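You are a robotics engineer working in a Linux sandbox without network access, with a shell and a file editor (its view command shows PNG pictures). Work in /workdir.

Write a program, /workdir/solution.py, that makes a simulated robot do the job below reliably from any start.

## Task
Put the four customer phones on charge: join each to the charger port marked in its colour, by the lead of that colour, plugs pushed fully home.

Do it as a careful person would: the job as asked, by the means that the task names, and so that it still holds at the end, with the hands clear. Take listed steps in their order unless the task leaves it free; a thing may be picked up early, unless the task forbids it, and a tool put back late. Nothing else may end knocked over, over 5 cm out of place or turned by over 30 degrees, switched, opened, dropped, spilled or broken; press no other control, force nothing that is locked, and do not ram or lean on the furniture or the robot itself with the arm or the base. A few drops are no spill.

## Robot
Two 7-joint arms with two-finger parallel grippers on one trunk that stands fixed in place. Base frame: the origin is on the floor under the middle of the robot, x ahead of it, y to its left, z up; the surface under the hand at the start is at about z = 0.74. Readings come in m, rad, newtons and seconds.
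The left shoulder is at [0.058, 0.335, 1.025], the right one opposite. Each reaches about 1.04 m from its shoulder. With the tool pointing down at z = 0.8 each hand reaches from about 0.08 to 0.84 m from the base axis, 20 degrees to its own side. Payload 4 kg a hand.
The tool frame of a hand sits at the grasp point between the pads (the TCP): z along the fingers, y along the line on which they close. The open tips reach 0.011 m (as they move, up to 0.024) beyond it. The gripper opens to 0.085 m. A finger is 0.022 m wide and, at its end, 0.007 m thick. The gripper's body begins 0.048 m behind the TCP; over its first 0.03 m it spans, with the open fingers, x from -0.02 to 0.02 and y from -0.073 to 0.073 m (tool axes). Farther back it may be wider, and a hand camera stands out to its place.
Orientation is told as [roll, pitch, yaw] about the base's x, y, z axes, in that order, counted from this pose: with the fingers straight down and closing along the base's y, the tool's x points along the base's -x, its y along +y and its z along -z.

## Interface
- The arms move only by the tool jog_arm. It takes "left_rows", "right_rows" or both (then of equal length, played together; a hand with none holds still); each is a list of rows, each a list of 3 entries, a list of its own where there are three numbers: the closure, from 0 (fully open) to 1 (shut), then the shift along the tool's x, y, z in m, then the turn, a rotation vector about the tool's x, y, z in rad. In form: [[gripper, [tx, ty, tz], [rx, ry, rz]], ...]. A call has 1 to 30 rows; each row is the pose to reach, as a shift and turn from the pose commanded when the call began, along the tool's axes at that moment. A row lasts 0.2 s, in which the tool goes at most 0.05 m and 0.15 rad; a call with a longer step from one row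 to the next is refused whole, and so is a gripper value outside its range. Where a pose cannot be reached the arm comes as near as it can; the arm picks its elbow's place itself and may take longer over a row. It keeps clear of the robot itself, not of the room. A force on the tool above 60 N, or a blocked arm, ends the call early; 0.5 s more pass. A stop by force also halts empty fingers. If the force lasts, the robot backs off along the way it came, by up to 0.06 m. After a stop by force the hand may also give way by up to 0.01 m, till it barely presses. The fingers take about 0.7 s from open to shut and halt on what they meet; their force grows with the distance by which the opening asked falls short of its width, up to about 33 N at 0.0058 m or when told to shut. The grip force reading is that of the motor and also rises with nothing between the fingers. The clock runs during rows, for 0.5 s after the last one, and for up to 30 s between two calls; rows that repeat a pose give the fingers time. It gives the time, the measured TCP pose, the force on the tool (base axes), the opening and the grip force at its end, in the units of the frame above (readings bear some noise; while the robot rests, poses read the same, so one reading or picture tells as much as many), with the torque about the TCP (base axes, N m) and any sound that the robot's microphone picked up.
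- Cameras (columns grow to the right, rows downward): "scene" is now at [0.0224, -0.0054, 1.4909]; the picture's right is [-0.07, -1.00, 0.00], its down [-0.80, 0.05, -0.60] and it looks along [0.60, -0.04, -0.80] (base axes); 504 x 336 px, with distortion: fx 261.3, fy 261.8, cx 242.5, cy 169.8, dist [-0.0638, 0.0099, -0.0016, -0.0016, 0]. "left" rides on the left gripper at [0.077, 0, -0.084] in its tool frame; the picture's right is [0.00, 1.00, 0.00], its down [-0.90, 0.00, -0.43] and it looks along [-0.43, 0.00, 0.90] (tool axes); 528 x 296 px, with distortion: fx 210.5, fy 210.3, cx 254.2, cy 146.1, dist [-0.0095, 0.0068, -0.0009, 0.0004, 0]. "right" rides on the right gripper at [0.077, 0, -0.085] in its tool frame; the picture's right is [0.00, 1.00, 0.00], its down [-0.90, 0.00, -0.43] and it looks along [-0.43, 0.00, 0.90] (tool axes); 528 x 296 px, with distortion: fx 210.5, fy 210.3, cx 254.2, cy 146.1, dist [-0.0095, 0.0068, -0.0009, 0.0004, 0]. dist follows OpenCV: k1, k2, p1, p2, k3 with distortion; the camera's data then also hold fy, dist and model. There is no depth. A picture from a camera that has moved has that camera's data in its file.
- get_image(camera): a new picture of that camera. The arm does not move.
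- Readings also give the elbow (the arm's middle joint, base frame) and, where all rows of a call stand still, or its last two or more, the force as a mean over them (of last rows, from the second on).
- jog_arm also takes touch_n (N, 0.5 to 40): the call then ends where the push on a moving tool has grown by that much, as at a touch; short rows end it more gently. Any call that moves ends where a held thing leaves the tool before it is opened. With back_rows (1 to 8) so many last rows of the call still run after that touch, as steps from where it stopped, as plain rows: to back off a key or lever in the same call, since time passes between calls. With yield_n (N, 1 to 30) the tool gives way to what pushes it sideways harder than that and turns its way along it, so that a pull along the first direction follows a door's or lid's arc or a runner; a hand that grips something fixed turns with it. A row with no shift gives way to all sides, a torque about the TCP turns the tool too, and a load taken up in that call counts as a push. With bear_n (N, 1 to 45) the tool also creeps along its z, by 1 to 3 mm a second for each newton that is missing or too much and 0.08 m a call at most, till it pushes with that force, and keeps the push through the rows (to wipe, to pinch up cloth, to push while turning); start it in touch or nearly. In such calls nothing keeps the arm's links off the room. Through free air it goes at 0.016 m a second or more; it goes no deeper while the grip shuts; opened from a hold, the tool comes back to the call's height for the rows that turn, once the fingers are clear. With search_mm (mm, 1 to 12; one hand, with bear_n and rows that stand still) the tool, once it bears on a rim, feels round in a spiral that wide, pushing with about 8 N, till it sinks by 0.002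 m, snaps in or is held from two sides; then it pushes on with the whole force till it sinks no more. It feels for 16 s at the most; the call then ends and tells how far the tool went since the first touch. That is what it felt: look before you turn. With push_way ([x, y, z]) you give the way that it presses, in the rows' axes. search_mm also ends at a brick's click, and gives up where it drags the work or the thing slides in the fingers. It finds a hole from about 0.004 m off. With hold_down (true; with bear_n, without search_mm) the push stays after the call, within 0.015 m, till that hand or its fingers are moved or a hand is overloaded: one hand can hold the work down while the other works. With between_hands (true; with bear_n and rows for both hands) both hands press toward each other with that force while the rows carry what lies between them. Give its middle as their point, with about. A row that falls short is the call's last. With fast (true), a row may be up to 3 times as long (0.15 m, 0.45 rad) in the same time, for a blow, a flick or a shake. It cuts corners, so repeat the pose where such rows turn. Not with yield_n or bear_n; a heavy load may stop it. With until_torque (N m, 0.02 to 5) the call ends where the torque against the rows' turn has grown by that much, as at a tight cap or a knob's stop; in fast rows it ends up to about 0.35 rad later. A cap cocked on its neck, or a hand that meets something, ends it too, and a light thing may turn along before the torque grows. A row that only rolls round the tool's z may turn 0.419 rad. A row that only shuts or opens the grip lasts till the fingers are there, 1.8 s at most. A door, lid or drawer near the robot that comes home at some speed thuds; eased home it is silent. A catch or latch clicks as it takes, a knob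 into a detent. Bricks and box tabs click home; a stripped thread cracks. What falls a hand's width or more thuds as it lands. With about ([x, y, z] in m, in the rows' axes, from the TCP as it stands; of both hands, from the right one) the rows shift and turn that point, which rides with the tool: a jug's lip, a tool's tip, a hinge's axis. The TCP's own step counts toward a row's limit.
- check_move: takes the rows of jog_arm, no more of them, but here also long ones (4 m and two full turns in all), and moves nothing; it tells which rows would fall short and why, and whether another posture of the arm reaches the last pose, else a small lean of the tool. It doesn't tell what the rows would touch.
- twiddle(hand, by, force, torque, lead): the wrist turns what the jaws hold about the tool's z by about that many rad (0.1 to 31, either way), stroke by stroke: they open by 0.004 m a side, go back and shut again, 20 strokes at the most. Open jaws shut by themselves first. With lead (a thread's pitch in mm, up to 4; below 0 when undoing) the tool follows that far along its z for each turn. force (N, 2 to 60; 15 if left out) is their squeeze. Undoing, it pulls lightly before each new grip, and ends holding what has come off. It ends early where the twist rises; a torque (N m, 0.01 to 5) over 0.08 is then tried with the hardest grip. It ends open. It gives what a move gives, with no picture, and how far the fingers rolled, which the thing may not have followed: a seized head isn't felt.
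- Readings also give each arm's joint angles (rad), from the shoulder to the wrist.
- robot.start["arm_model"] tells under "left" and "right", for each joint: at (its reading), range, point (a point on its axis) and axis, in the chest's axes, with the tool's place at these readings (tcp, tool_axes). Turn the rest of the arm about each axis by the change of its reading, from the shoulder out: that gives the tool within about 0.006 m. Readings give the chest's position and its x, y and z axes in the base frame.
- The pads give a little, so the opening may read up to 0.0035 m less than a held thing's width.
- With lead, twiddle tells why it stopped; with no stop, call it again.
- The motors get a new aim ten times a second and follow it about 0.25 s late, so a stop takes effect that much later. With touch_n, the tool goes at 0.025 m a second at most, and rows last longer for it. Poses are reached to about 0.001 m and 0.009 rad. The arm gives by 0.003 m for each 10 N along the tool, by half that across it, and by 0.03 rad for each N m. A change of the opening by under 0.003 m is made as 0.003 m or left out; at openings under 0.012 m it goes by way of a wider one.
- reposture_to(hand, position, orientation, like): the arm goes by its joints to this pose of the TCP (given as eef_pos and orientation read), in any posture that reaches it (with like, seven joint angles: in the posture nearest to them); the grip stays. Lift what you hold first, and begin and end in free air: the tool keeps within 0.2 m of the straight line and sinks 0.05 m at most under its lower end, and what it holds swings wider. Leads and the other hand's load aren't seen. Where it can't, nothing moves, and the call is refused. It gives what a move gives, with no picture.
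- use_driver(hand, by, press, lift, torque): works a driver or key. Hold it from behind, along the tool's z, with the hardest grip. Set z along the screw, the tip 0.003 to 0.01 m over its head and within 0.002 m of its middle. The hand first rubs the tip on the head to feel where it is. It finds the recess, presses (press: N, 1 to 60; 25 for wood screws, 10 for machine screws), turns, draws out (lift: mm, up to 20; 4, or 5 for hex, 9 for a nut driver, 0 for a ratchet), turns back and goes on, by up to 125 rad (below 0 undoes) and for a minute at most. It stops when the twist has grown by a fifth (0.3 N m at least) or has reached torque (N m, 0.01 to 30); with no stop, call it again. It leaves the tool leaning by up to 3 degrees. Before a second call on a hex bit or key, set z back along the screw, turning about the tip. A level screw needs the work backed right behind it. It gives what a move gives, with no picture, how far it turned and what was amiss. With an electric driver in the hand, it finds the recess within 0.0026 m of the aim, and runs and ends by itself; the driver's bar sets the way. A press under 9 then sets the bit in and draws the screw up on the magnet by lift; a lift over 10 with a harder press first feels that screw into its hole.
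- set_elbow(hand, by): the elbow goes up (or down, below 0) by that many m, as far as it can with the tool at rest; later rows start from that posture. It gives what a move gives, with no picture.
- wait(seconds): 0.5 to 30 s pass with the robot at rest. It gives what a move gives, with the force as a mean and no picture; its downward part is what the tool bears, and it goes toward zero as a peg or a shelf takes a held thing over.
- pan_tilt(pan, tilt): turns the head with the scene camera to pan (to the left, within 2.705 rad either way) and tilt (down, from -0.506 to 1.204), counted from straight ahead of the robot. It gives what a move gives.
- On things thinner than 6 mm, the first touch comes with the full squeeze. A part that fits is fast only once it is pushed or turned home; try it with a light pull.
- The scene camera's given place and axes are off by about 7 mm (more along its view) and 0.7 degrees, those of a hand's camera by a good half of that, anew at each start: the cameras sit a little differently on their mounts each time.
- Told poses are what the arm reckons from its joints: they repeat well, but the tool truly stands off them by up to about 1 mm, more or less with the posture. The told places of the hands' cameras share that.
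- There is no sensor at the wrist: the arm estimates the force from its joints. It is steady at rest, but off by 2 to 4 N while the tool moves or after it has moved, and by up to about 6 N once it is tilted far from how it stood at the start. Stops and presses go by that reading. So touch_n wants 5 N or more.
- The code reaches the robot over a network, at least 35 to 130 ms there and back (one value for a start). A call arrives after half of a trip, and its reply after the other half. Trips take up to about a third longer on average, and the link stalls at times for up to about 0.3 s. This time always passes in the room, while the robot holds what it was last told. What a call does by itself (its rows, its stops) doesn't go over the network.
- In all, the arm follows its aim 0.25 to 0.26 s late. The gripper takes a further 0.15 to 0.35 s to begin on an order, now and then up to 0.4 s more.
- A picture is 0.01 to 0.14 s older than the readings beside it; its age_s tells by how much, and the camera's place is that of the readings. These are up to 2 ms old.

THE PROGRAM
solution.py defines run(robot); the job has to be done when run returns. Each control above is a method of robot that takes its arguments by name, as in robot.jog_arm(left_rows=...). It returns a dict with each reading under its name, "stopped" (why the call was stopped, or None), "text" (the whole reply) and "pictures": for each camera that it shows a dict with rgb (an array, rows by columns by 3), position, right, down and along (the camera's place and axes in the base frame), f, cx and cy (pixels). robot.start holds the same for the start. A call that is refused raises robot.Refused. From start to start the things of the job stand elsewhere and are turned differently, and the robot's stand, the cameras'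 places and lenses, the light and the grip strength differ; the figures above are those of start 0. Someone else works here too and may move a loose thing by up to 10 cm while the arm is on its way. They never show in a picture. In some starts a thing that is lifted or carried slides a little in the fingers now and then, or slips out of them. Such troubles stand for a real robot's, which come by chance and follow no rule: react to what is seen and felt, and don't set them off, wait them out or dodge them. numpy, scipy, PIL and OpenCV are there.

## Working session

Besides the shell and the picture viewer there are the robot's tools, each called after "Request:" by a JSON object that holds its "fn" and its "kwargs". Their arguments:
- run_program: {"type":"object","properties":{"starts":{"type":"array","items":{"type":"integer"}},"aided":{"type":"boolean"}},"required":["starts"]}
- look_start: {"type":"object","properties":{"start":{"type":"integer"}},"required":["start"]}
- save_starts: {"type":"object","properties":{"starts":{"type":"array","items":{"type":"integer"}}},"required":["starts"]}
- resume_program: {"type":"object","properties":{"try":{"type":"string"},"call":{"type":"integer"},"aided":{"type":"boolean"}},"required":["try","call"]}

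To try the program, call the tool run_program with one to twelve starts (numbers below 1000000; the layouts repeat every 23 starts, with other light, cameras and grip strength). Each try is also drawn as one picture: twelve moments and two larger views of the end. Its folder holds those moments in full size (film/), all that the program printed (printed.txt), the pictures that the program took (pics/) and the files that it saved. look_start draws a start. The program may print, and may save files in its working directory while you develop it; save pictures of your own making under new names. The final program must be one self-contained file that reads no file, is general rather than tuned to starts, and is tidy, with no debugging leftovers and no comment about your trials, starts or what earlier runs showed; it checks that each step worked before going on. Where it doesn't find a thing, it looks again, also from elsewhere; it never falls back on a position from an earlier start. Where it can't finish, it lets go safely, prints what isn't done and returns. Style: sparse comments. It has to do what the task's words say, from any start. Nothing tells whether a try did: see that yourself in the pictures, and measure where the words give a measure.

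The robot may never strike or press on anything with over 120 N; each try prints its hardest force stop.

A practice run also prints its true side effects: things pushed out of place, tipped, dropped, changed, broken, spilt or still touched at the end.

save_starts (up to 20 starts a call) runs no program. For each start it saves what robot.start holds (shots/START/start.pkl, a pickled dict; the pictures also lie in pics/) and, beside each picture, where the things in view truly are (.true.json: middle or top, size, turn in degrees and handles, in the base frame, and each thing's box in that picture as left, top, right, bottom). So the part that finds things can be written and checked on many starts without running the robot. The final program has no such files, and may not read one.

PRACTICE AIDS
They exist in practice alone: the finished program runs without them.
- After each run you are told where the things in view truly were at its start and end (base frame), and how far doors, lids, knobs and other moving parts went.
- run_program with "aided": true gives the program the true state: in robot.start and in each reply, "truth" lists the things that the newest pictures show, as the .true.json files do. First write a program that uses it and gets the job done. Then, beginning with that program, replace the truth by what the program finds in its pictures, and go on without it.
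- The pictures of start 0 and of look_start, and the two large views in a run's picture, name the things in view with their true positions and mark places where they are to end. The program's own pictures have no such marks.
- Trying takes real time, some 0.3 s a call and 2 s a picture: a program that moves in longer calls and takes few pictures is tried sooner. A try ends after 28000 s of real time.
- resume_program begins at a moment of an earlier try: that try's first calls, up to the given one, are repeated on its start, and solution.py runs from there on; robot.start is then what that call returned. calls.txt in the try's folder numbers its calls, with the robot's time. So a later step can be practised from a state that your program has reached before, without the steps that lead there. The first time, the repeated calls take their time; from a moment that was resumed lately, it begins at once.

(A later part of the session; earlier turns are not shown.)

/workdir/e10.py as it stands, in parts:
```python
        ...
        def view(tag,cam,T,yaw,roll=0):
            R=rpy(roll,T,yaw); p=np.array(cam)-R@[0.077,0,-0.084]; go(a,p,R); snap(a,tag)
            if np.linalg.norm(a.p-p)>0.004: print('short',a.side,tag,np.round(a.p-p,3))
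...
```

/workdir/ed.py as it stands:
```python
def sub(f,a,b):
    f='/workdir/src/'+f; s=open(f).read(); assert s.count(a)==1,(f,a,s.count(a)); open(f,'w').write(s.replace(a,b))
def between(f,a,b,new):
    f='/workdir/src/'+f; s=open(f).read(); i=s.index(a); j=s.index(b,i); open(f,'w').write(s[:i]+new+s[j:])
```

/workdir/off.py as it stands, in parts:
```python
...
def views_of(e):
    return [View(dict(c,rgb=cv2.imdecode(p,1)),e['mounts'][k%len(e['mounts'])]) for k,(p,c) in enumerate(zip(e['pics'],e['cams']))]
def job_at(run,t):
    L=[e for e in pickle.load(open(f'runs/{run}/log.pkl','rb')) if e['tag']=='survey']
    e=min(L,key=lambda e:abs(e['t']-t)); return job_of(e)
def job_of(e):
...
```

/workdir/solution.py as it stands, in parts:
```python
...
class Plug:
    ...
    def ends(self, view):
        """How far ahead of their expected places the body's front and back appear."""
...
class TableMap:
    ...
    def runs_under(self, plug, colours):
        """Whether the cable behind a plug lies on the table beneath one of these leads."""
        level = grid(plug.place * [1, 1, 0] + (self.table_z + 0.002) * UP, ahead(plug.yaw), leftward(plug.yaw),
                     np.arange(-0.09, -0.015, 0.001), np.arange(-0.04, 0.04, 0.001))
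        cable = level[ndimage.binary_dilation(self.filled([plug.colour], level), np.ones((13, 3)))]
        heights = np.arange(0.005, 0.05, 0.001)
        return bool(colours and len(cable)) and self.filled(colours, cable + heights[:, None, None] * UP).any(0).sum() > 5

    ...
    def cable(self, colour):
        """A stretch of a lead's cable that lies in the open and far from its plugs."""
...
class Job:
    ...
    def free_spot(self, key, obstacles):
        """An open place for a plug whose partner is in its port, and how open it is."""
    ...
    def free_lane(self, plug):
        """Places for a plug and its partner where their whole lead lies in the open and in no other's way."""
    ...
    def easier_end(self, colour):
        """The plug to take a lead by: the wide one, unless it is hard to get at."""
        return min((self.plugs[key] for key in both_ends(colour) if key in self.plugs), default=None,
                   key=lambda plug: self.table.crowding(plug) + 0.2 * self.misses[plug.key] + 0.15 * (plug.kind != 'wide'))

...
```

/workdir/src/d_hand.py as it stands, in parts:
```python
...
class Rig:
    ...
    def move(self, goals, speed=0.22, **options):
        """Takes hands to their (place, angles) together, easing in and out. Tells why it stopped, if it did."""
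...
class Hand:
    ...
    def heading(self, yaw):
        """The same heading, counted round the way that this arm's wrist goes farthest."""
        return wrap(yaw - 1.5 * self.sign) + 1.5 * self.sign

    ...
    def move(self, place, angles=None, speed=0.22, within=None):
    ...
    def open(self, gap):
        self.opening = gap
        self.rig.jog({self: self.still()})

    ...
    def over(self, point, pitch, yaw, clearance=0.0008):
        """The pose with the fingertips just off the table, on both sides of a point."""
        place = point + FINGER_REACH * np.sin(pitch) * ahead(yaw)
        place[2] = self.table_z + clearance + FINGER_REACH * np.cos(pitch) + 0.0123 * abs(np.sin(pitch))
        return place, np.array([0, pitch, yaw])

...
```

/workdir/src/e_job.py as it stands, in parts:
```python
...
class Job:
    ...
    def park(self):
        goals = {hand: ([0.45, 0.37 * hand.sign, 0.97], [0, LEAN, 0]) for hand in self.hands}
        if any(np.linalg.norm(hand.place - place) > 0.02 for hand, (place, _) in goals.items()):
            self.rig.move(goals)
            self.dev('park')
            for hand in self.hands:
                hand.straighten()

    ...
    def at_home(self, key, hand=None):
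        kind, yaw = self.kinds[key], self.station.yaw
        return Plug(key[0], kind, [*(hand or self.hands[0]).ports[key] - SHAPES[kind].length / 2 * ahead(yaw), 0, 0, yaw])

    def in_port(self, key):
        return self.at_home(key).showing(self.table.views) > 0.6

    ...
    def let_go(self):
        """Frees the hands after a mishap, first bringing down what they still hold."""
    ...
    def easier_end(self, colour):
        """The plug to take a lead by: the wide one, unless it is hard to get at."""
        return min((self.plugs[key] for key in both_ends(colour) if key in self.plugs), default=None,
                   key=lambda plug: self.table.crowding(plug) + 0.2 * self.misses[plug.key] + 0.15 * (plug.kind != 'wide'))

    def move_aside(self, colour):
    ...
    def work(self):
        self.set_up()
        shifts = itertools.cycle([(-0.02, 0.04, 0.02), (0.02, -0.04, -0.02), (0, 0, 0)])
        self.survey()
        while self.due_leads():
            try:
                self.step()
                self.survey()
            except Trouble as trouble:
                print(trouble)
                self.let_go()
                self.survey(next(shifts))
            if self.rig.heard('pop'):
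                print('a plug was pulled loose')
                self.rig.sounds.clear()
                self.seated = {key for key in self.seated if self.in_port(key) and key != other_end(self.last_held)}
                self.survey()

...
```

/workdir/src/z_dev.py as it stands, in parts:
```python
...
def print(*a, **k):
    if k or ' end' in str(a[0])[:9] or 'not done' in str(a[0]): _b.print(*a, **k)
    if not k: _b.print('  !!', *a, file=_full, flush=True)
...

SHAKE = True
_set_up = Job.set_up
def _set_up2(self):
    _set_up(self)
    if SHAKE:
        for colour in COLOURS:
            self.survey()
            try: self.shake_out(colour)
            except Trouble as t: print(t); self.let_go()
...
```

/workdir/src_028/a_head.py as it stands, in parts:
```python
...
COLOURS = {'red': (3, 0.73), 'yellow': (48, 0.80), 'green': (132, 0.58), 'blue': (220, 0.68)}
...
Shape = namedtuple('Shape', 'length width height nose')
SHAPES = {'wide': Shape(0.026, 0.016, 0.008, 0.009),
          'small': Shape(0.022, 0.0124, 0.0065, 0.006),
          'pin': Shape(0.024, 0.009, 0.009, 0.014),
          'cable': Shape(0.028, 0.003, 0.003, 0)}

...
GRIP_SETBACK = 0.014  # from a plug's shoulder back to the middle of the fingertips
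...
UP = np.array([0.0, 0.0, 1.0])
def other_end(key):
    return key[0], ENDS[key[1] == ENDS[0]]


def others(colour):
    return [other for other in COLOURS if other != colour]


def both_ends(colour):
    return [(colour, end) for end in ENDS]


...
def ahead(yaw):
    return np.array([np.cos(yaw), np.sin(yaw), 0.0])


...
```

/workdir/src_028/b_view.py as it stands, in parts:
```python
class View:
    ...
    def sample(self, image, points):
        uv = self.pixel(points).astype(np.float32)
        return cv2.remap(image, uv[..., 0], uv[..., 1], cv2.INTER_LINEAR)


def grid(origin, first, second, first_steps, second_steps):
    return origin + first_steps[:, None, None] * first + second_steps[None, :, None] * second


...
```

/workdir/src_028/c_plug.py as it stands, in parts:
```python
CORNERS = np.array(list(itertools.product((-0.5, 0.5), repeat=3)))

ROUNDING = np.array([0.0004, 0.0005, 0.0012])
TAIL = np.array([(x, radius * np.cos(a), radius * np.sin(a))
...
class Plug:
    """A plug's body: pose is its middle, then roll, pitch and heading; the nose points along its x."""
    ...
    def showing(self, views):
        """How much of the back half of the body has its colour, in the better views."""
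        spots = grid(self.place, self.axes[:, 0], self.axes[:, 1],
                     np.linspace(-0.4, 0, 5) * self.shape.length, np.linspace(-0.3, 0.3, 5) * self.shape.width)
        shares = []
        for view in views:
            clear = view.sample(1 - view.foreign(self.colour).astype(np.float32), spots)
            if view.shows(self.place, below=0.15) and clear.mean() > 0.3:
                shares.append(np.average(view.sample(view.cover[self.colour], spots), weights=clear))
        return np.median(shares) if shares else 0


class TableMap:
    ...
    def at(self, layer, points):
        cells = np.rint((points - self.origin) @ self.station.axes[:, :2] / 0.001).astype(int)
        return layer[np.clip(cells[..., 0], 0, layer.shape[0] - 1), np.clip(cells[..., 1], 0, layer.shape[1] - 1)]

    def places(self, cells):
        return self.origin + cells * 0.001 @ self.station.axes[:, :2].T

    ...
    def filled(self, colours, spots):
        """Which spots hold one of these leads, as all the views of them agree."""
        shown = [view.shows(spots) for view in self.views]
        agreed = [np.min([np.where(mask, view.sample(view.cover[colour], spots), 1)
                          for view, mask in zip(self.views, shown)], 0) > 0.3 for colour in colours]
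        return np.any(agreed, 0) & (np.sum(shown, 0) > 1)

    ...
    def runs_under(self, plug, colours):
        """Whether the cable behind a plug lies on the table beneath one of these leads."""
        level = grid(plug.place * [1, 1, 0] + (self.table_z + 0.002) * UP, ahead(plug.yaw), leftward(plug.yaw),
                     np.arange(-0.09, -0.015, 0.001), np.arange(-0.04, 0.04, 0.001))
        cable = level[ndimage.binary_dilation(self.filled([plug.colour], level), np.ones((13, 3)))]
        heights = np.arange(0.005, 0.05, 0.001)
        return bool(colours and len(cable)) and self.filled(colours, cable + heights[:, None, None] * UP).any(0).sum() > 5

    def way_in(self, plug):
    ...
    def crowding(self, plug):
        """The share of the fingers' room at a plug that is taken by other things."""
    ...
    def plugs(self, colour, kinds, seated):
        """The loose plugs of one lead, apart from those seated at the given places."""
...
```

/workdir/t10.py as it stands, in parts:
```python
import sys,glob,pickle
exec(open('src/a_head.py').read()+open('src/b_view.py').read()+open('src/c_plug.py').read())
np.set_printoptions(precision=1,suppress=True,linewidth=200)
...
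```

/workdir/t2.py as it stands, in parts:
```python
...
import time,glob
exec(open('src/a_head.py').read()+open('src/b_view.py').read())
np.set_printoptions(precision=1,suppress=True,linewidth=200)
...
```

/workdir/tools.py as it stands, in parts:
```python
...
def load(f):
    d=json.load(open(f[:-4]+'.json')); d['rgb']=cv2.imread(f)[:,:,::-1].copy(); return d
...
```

```bash
cd /workdir; python - <<'E'
from ed import *
sub('a_head.py',"'cable': Shape(0.028, 0.003, 0.003, 0)","'cable': Shape(0.028, 0.002, 0.003, 0)")
sub('c_plug.py',"return np.median(shares) if shares else 0","return np.median(shares) if shares else np.nan")
sub('c_plug.py','"""How much of the back half of the body has its colour, in the better views."""','"""How much of the back half of the body has its colour; nan where no view tells."""')
sub('e_job.py',"""        for colour in COLOURS:
            taken =""","""        self.seated -= {key for key in self.seated if self.at_home(key).showing(views) < 0.3}
        for colour in COLOURS:
            taken =""")
sub('e_job.py',"self.seated = {key for key in self.seated if self.in_port(key) and key != other_end(self.last_held)}","self.seated.discard(other_end(self.last_held))")
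sub('z_dev.py',"SHAKE = True","SHAKE = False")
E
cat src/[a-z]_*.py > solution.py; cat off.py; python - <<'E'
from off import *
for run,t in (('026_start14',317),('026_start14',619),('026_start8',370)):
    try:
        j=job_at(run,t)
        print(run,t,{k:round(float(j.at_home(k).showing(j.table.views)),2) for k in j.seated})
    except Exception as e: print(run,repr(e))
E
rm -f full.txt
```

```text
import pickle, numpy as np, cv2, glob, types
src=''.join(open(f).read() for f in sorted(glob.glob('src/[a-y]_*.py')))
exec(src)
np.set_printoptions(precision=1,suppress=True,linewidth=200)
def views_of(e):
    return [View(dict(c,rgb=cv2.imdecode(p,1)),e['mounts'][k%len(e['mounts'])]) for k,(p,c) in enumerate(zip(e['pics'],e['cams']))]
def job_at(run,t):
    L=[e for e in pickle.load(open(f'runs/{run}/log.pkl','rb')) if e['tag']=='survey']
    e=min(L,key=lambda e:abs(e['t']-t)); return job_of(e)
def job_of(e):
    j=Job(types.SimpleNamespace(start={})); j.dev=lambda *a:None
    for h,m in zip(j.hands,e['mounts']): h.ports=e['ports']; h.mount=m; h.table_z=e['table_z']
    j.kinds=e['kinds']; j.seated=e['seated']; j.station=Station(e['ports'])
    vs=iter(views_of(e)); j.park=lambda:None; j.rig.move=lambda *a,**k:None
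    for h in j.hands: h.look=lambda:next(vs)
    j.survey(); j.e=e
    return j
026_start14 317 {('red', 'phone'): 0.95, ('red', 'charger'): 0.97}
026_start14 619 {('blue', 'phone'): 1.0, ('blue', 'charger'): 0.97, ('red', 'phone'): 0.94, ('red', 'charger'): 0.96}
026_start8 370 {('yellow', 'charger'): 0.97, ('red', 'phone'): 0.96, ('red', 'charger'): 0.96}
```

```bash
cd /workdir; python - <<'E'
from off import *
for run,t in (('026_start14',317),('026_start14',619),('026_start8',370)):
    L=[e for e in pickle.load(open(f'runs/{run}/log.pkl','rb')) if e['tag']=='survey']
    e=min(L,key=lambda e:abs(e['t']-t)); was=set(e['seated']); j=job_of(e)
    print(run,t,{k:round(float(j.at_home(k).showing(j.table.views)),2) for k in was}, 'dropped', was-j.seated)
    for k in was: print('   ',k,[round(x,3) for x in e['truth'].get(f"{k[0]} {j.kinds[k]} plug",{}).get('centre',[])], j.at_home(k).place*1000)
E
```

```text
026_start14 317 {('red', 'charger'): 0.97, ('red', 'phone'): 0.95} dropped set()
    ('red', 'charger') [0.646, 0.081, 0.759] [645.1  81.9 759.3]
    ('red', 'phone') [0.711, 0.191, 0.793] [711.4 192.4 794.4]
026_start14 619 {('blue', 'charger'): 0.97, ('blue', 'phone'): 1.0, ('red', 'charger'): 0.96, ('red', 'phone'): 0.94} dropped set()
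    ('blue', 'charger') [0.646, 0.144, 0.759] [645.2 145.  759.1]
    ('blue', 'phone') [0.713, 0.097, 0.797] [710.   98.  797.7]
    ('red', 'charger') [0.646, 0.081, 0.76] [645.1  81.9 759.3]
    ('red', 'phone') [0.711, 0.19, 0.794] [711.4 192.4 794.4]
026_start8 370 {('yellow', 'charger'): 0.97, ('red', 'charger'): 0.96, ('red', 'phone'): 0.96} dropped set()
    ('yellow', 'charger') [0.646, -0.031, 0.759] [646.  -30.5 759.5]
    ('red', 'charger') [0.646, 0.032, 0.759] [646.   31.5 759.4]
    ('red', 'phone') [0.711, 0.141, 0.795] [712.1 141.6 794.8]
```

```bash
cd /workdir; python - <<'E'
from ed import *
sub('e_job.py',"""    except Trouble as trouble:
        print(trouble)
        job.let_go()
        job.park()""","""    except Exception as trouble:
        print('giving up:', trouble)
        job.let_go()
        job.park()""")
E
cat > build_final.py <<'E'
import glob,re
parts=[open(f).read().strip('\n') for f in sorted(glob.glob('src/[a-y]_*.py'))]
s='\n\n\n'.join(parts)+'\n'
s=''.join(l for l in s.splitlines(True) if not re.search(r'\b(self|job)\.dev\(|self\.trace\b',l))
open('solution.py','w').write(s)
E
python build_final.py; awk 'length>120{print FILENAME": "FNR": "length}' solution.py; wc solution.py; python - <<'E'
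import ast,re
s=open('solution.py').read(); t=ast.parse(s)
names=[n.name for n in ast.walk(t) if isinstance(n,(ast.FunctionDef,ast.ClassDef))]
names+=[x.id for n in t.body if isinstance(n,ast.Assign) for x in n.targets if isinstance(x,ast.Name)]
names+=[a.asname or a.name for n in t.body if isinstance(n,(ast.Import,ast.ImportFrom)) for a in n.names]
names+=[n.attr for n in ast.walk(t) if isinstance(n,ast.Attribute) and isinstance(n.ctx,ast.Store)]
print([n for n in set(names) if len(re.findall(r'\b'+n+r'\b',s))<2])
E
awk 'length>120{print FNR": "$0}' solution.py
```

```text
solution.py: 347: 126
solution.py: 349: 124
solution.py: 423: 122
solution.py: 481: 124
solution.py: 501: 131
solution.py: 536: 123
solution.py: 678: 128
solution.py: 804: 122
solution.py: 824: 128
solution.py: 833: 123
solution.py: 888: 133
solution.py: 931: 122
solution.py: 1056: 123
solution.py: 1117: 124
 1132  6758 58186 solution.py
['run']
347:         for sign, lefts in ((1, np.linspace(-1, 1, 5) * (width / 2 - 0.002)), (-1, np.array([-1, 1]) * (width / 2 - 0.0012))):
349:             strip = view.sample(view.chroma[self.colour], grid(edge, sign * self.axes[:, 0], self.axes[:, 1], steps, lefts))
423:         return bool(colours and len(cable)) and self.filled(colours, cable + heights[:, None, None] * UP).any(0).sum() > 5
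481:             trials += [Plug(colour, kind, [*place, 0, 0, yaw]).lying(views, self.table_z, 0.001) for kind in kinds if views]
501:                     return Plug(colour, 'cable', [*places[k, :2], self.table_z + 0.0015, 0, 0, np.arctan(axes[1, 1] / axes[0, 1])])
536:         return [other for other in others(colour) if abs(self.left[colour, 'phone'] - self.left[other, 'charger']) < 0.025]
678:         place, angles = self.over(plug.point(plug.shape.length / 2 - GRIP_SETBACK), lean + plug.pose[4], self.heading(plug.yaw))
804:         return Plug(key[0], kind, [*(hand or self.hands[0]).ports[key] - SHAPES[kind].length / 2 * ahead(yaw), 0, 0, yaw])
824:         room = np.minimum(self.table.at(freedom, spots), self.table.at(freedom, spots - 0.025 * ahead(self.station.yaw)) + 0.01)
833:         spots = {key: middles + 0.025 * self.natural_side(key) * self.station.axes[:, 1] for key in both_ends(plug.colour)}
888:                 plug = Plug(plug.colour, plug.kind, [*plug.place, np.pi / 2 * (hand.gap < plug.shape.width - 0.003), *plug.pose[4:]])
931:         hand.move(np.array([np.clip(hand.place[0], above[0] - 0.02, above[0] + 0.02), hand.place[1], top]), nose_up, 0.15)
1056:                    key=lambda plug: self.table.crowding(plug) + 0.2 * self.misses[plug.key] + 0.15 * (plug.kind != 'wide'))
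1117:         undone = [key for colour in COLOURS for key in both_ends(colour) if key not in self.seated or not self.in_port(key)]
```

```bash
cd /workdir; python - <<'E'
from ed import *
sub('c_plug.py',"""        for sign, lefts in ((1, np.linspace(-1, 1, 5) * (width / 2 - 0.002)), (-1, np.array([-1, 1]) * (width / 2 - 0.0012))):
""","""        for sign, count, inset in ((1, 5, 0.002), (-1, 2, 0.0012)):
            lefts = np.linspace(-1, 1, count) * (width / 2 - inset)
""")
sub('c_plug.py',"""            strip = view.sample(view.chroma[self.colour], grid(edge, sign * self.axes[:, 0], self.axes[:, 1], steps, lefts))
""","""            spots = grid(edge, sign * self.axes[:, 0], self.axes[:, 1], steps, lefts)
            strip = view.sample(view.chroma[self.colour], spots)
""")
sub('c_plug.py',"""        heights = np.arange(0.005, 0.05, 0.001)
        return bool(colours and len(cable)) and self.filled(colours, cable + heights[:, None, None] * UP).any(0).sum() > 5
""","""        above = cable + np.arange(0.005, 0.05, 0.001)[:, None, None] * UP
        return bool(colours and len(cable)) and self.filled(colours, above).any(0).sum() > 5
""")
sub('c_plug.py',"""self.table_z, 0.001) for kind in kinds if views]""","""self.table_z, 0.001)
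                       for kind in kinds if views]""")
sub('c_plug.py',"""                    return Plug(colour, 'cable', [*places[k, :2], self.table_z + 0.0015, 0, 0, np.arctan(axes[1, 1] / axes[0, 1])])
""","""                    yaw = np.arctan(axes[1, 1] / axes[0, 1])
                    return Plug(colour, 'cable', [*places[k, :2], self.table_z + 0.0015, 0, 0, yaw])
""")
sub('c_plug.py',"""[other for other in others(colour) if abs(self.left""","""[other for other in others(colour)
                if abs(self.left""")
sub('d_hand.py',"""        place, angles = self.over(plug.point(plug.shape.length / 2 - GRIP_SETBACK), lean + plug.pose[4], self.heading(plug.yaw))
""","""        \"\"\"The pose that grips a plug.\"\"\"
        point = plug.point(plug.shape.length / 2 - GRIP_SETBACK)
        place, angles = self.over(point, lean + plug.pose[4], self.heading(plug.yaw))
""")
sub('e_job.py',"""        kind, yaw = self.kinds[key], self.station.yaw
        return Plug(key[0], kind, [*(hand or self.hands[0]).ports[key] - SHAPES[kind].length / 2 * ahead(yaw), 0, 0, yaw])
""","""        kind, yaw, port = self.kinds[key], self.station.yaw, (hand or self.hands[0]).ports[key]
        return Plug(key[0], kind, [*port - SHAPES[kind].length / 2 * ahead(yaw), 0, 0, yaw])
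""")
sub('e_job.py',"""        room = np.minimum(self.table.at(freedom, spots), self.table.at(freedom, spots - 0.025 * ahead(self.station.yaw)) + 0.01)
""","""        room = np.minimum(self.table.at(freedom, spots),
                          self.table.at(freedom, spots - 0.025 * ahead(self.station.yaw)) + 0.01)
""")
sub('e_job.py',"""self.station.axes[:, 1] for key in both_ends(plug.colour)}""","""self.station.axes[:, 1]
                 for key in both_ends(plug.colour)}""")
sub('e_job.py',"""                plug = Plug(plug.colour, plug.kind, [*plug.place, np.pi / 2 * (hand.gap < plug.shape.width - 0.003), *plug.pose[4:]])
""","""                roll = np.pi / 2 * (hand.gap < plug.shape.width - 0.003)
                plug = Plug(plug.colour, plug.kind, [*plug.place, roll, *plug.pose[4:]])
""")
sub('e_job.py',"""        hand.move(np.array([np.clip(hand.place[0], above[0] - 0.02, above[0] + 0.02), hand.place[1], top]), nose_up, 0.15)
""","""        x = np.clip(hand.place[0], above[0] - 0.02, above[0] + 0.02)
        hand.move(np.array([x, hand.place[1], top]), nose_up, 0.15)
""")
sub('e_job.py',"""        return min((self.plugs[key] for key in both_ends(colour) if key in self.plugs), default=None,
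                   key=lambda plug: self.table.crowding(plug) + 0.2 * self.misses[plug.key] + 0.15 * (plug.kind != 'wide'))
""","""        def bother(plug):
            return self.table.crowding(plug) + 0.2 * self.misses[plug.key] + 0.15 * (plug.kind != 'wide')

        return min((self.plugs[key] for key in both_ends(colour) if key in self.plugs), default=None, key=bother)
""")
sub('e_job.py',"""for key in both_ends(colour) if key not in self.seated or not self.in_port(key)]""","""for key in both_ends(colour)
                  if key not in self.seated or not self.in_port(key)]""")
sub('c_plug.py',"""CORNERS = np.array(list(itertools.product((-0.5, 0.5), repeat=3)))

ROUNDING""","""CORNERS = np.array(list(itertools.product((-0.5, 0.5), repeat=3)))
ROUNDING""") if 'CORNERS = np.array(list(itertools.product((-0.5, 0.5), repeat=3)))\n\nROUNDING' in open('src/c_plug.py').read() else print('corners elsewhere')
E
tail -5 src/b_view.py; head -5 src/c_plug.py
```

```text
        ports.update(zip(keys, x[6:].reshape(-1, 3)))
    widths = {key: np.median([width for _, _, width in sightings[key]]) for key in keys}
    return mount, {key: ports[key] for key in keys}, widths, np.median(errors)


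CORNERS = np.array(list(itertools.product((-0.5, 0.5), repeat=3)))
ROUNDING = np.array([0.0004, 0.0005, 0.0012])
TAIL = np.array([(x, radius * np.cos(a), radius * np.sin(a))
                 for x, radius in ((0, 0.0033), (-0.012, 0.0016)) for a in np.arange(8) * np.pi / 4])
```

```bash
cd /workdir; python build_final.py; awk 'length>120{print FNR": "$0}' solution.py; grep -n -i -E "dev|trace|open\(['\"]|truth|pickle|imwrite" solution.py; python - <<'E'
from off import *
j=job_at('027_start15',417)
print({k:(p.place*1000).round(1).tolist() for k,p in j.plugs.items()}, j.seated)
print([j.easier_end(c) and j.easier_end(c).name for c in COLOURS], j.table.cable('green') and j.table.cable('green').pose)
L=[e for e in pickle.load(open('runs/029_start3/log.pkl','rb')) if e['tag']=='staged']
for e in L[:3]: print(e['t'], Plug(*e['e']).ends(views_of(e)[0])*1000)
p=list(j.plugs.values())[0]; print(j.table.runs_under(p,['red']), j.table.runs_under(p,[]), j.free_lane(p), j.free_spot(p.key,others(p.colour)))
E
cp solution.py final_v1.py; sed -n 1,20p solution.py
```

```text
{('green', 'charger'): [498.6, 160.3, 747.4], ('green', 'phone'): [511.6, 110.3, 746.1], ('blue', 'charger'): [584.5, -199.0, 746.0], ('blue', 'phone'): [591.7, -225.5, 745.6]} {('red', 'charger'), ('yellow', 'phone'), ('yellow', 'charger'), ('red', 'phone')}
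[None, None, 'green wide plug', 'blue wide plug'] [0.4 0.1 0.7 0.  0.  0.3]
320.4 [-2.7 -2.3]
414.5 [-3.1 -1.9]
463.8 [-0.7  0.9]
False False (array([0.6, 0.2, 0.8]), array([0.6, 0.1, 0.8])) (array([0.5, 0. , 0.8]), np.float64(0.02389999999999999))
"""Puts four phones on charge: each lead goes from the charger port of its colour to its phone."""
import itertools
from collections import Counter, namedtuple
from contextlib import suppress

import cv2
import numpy as np
from scipy import ndimage
from scipy.optimize import least_squares
from scipy.spatial.transform import Rotation

# hue (degrees) and saturation under white light
COLOURS = {'red': (3, 0.73), 'yellow': (48, 0.80), 'green': (132, 0.58), 'blue': (220, 0.68)}
ENDS = ('charger', 'phone')

Shape = namedtuple('Shape', 'length width height nose')
SHAPES = {'wide': Shape(0.026, 0.016, 0.008, 0.009),
          'small': Shape(0.022, 0.0124, 0.0065, 0.006),
          'pin': Shape(0.024, 0.009, 0.009, 0.014),
          'cable': Shape(0.028, 0.002, 0.003, 0)}
```

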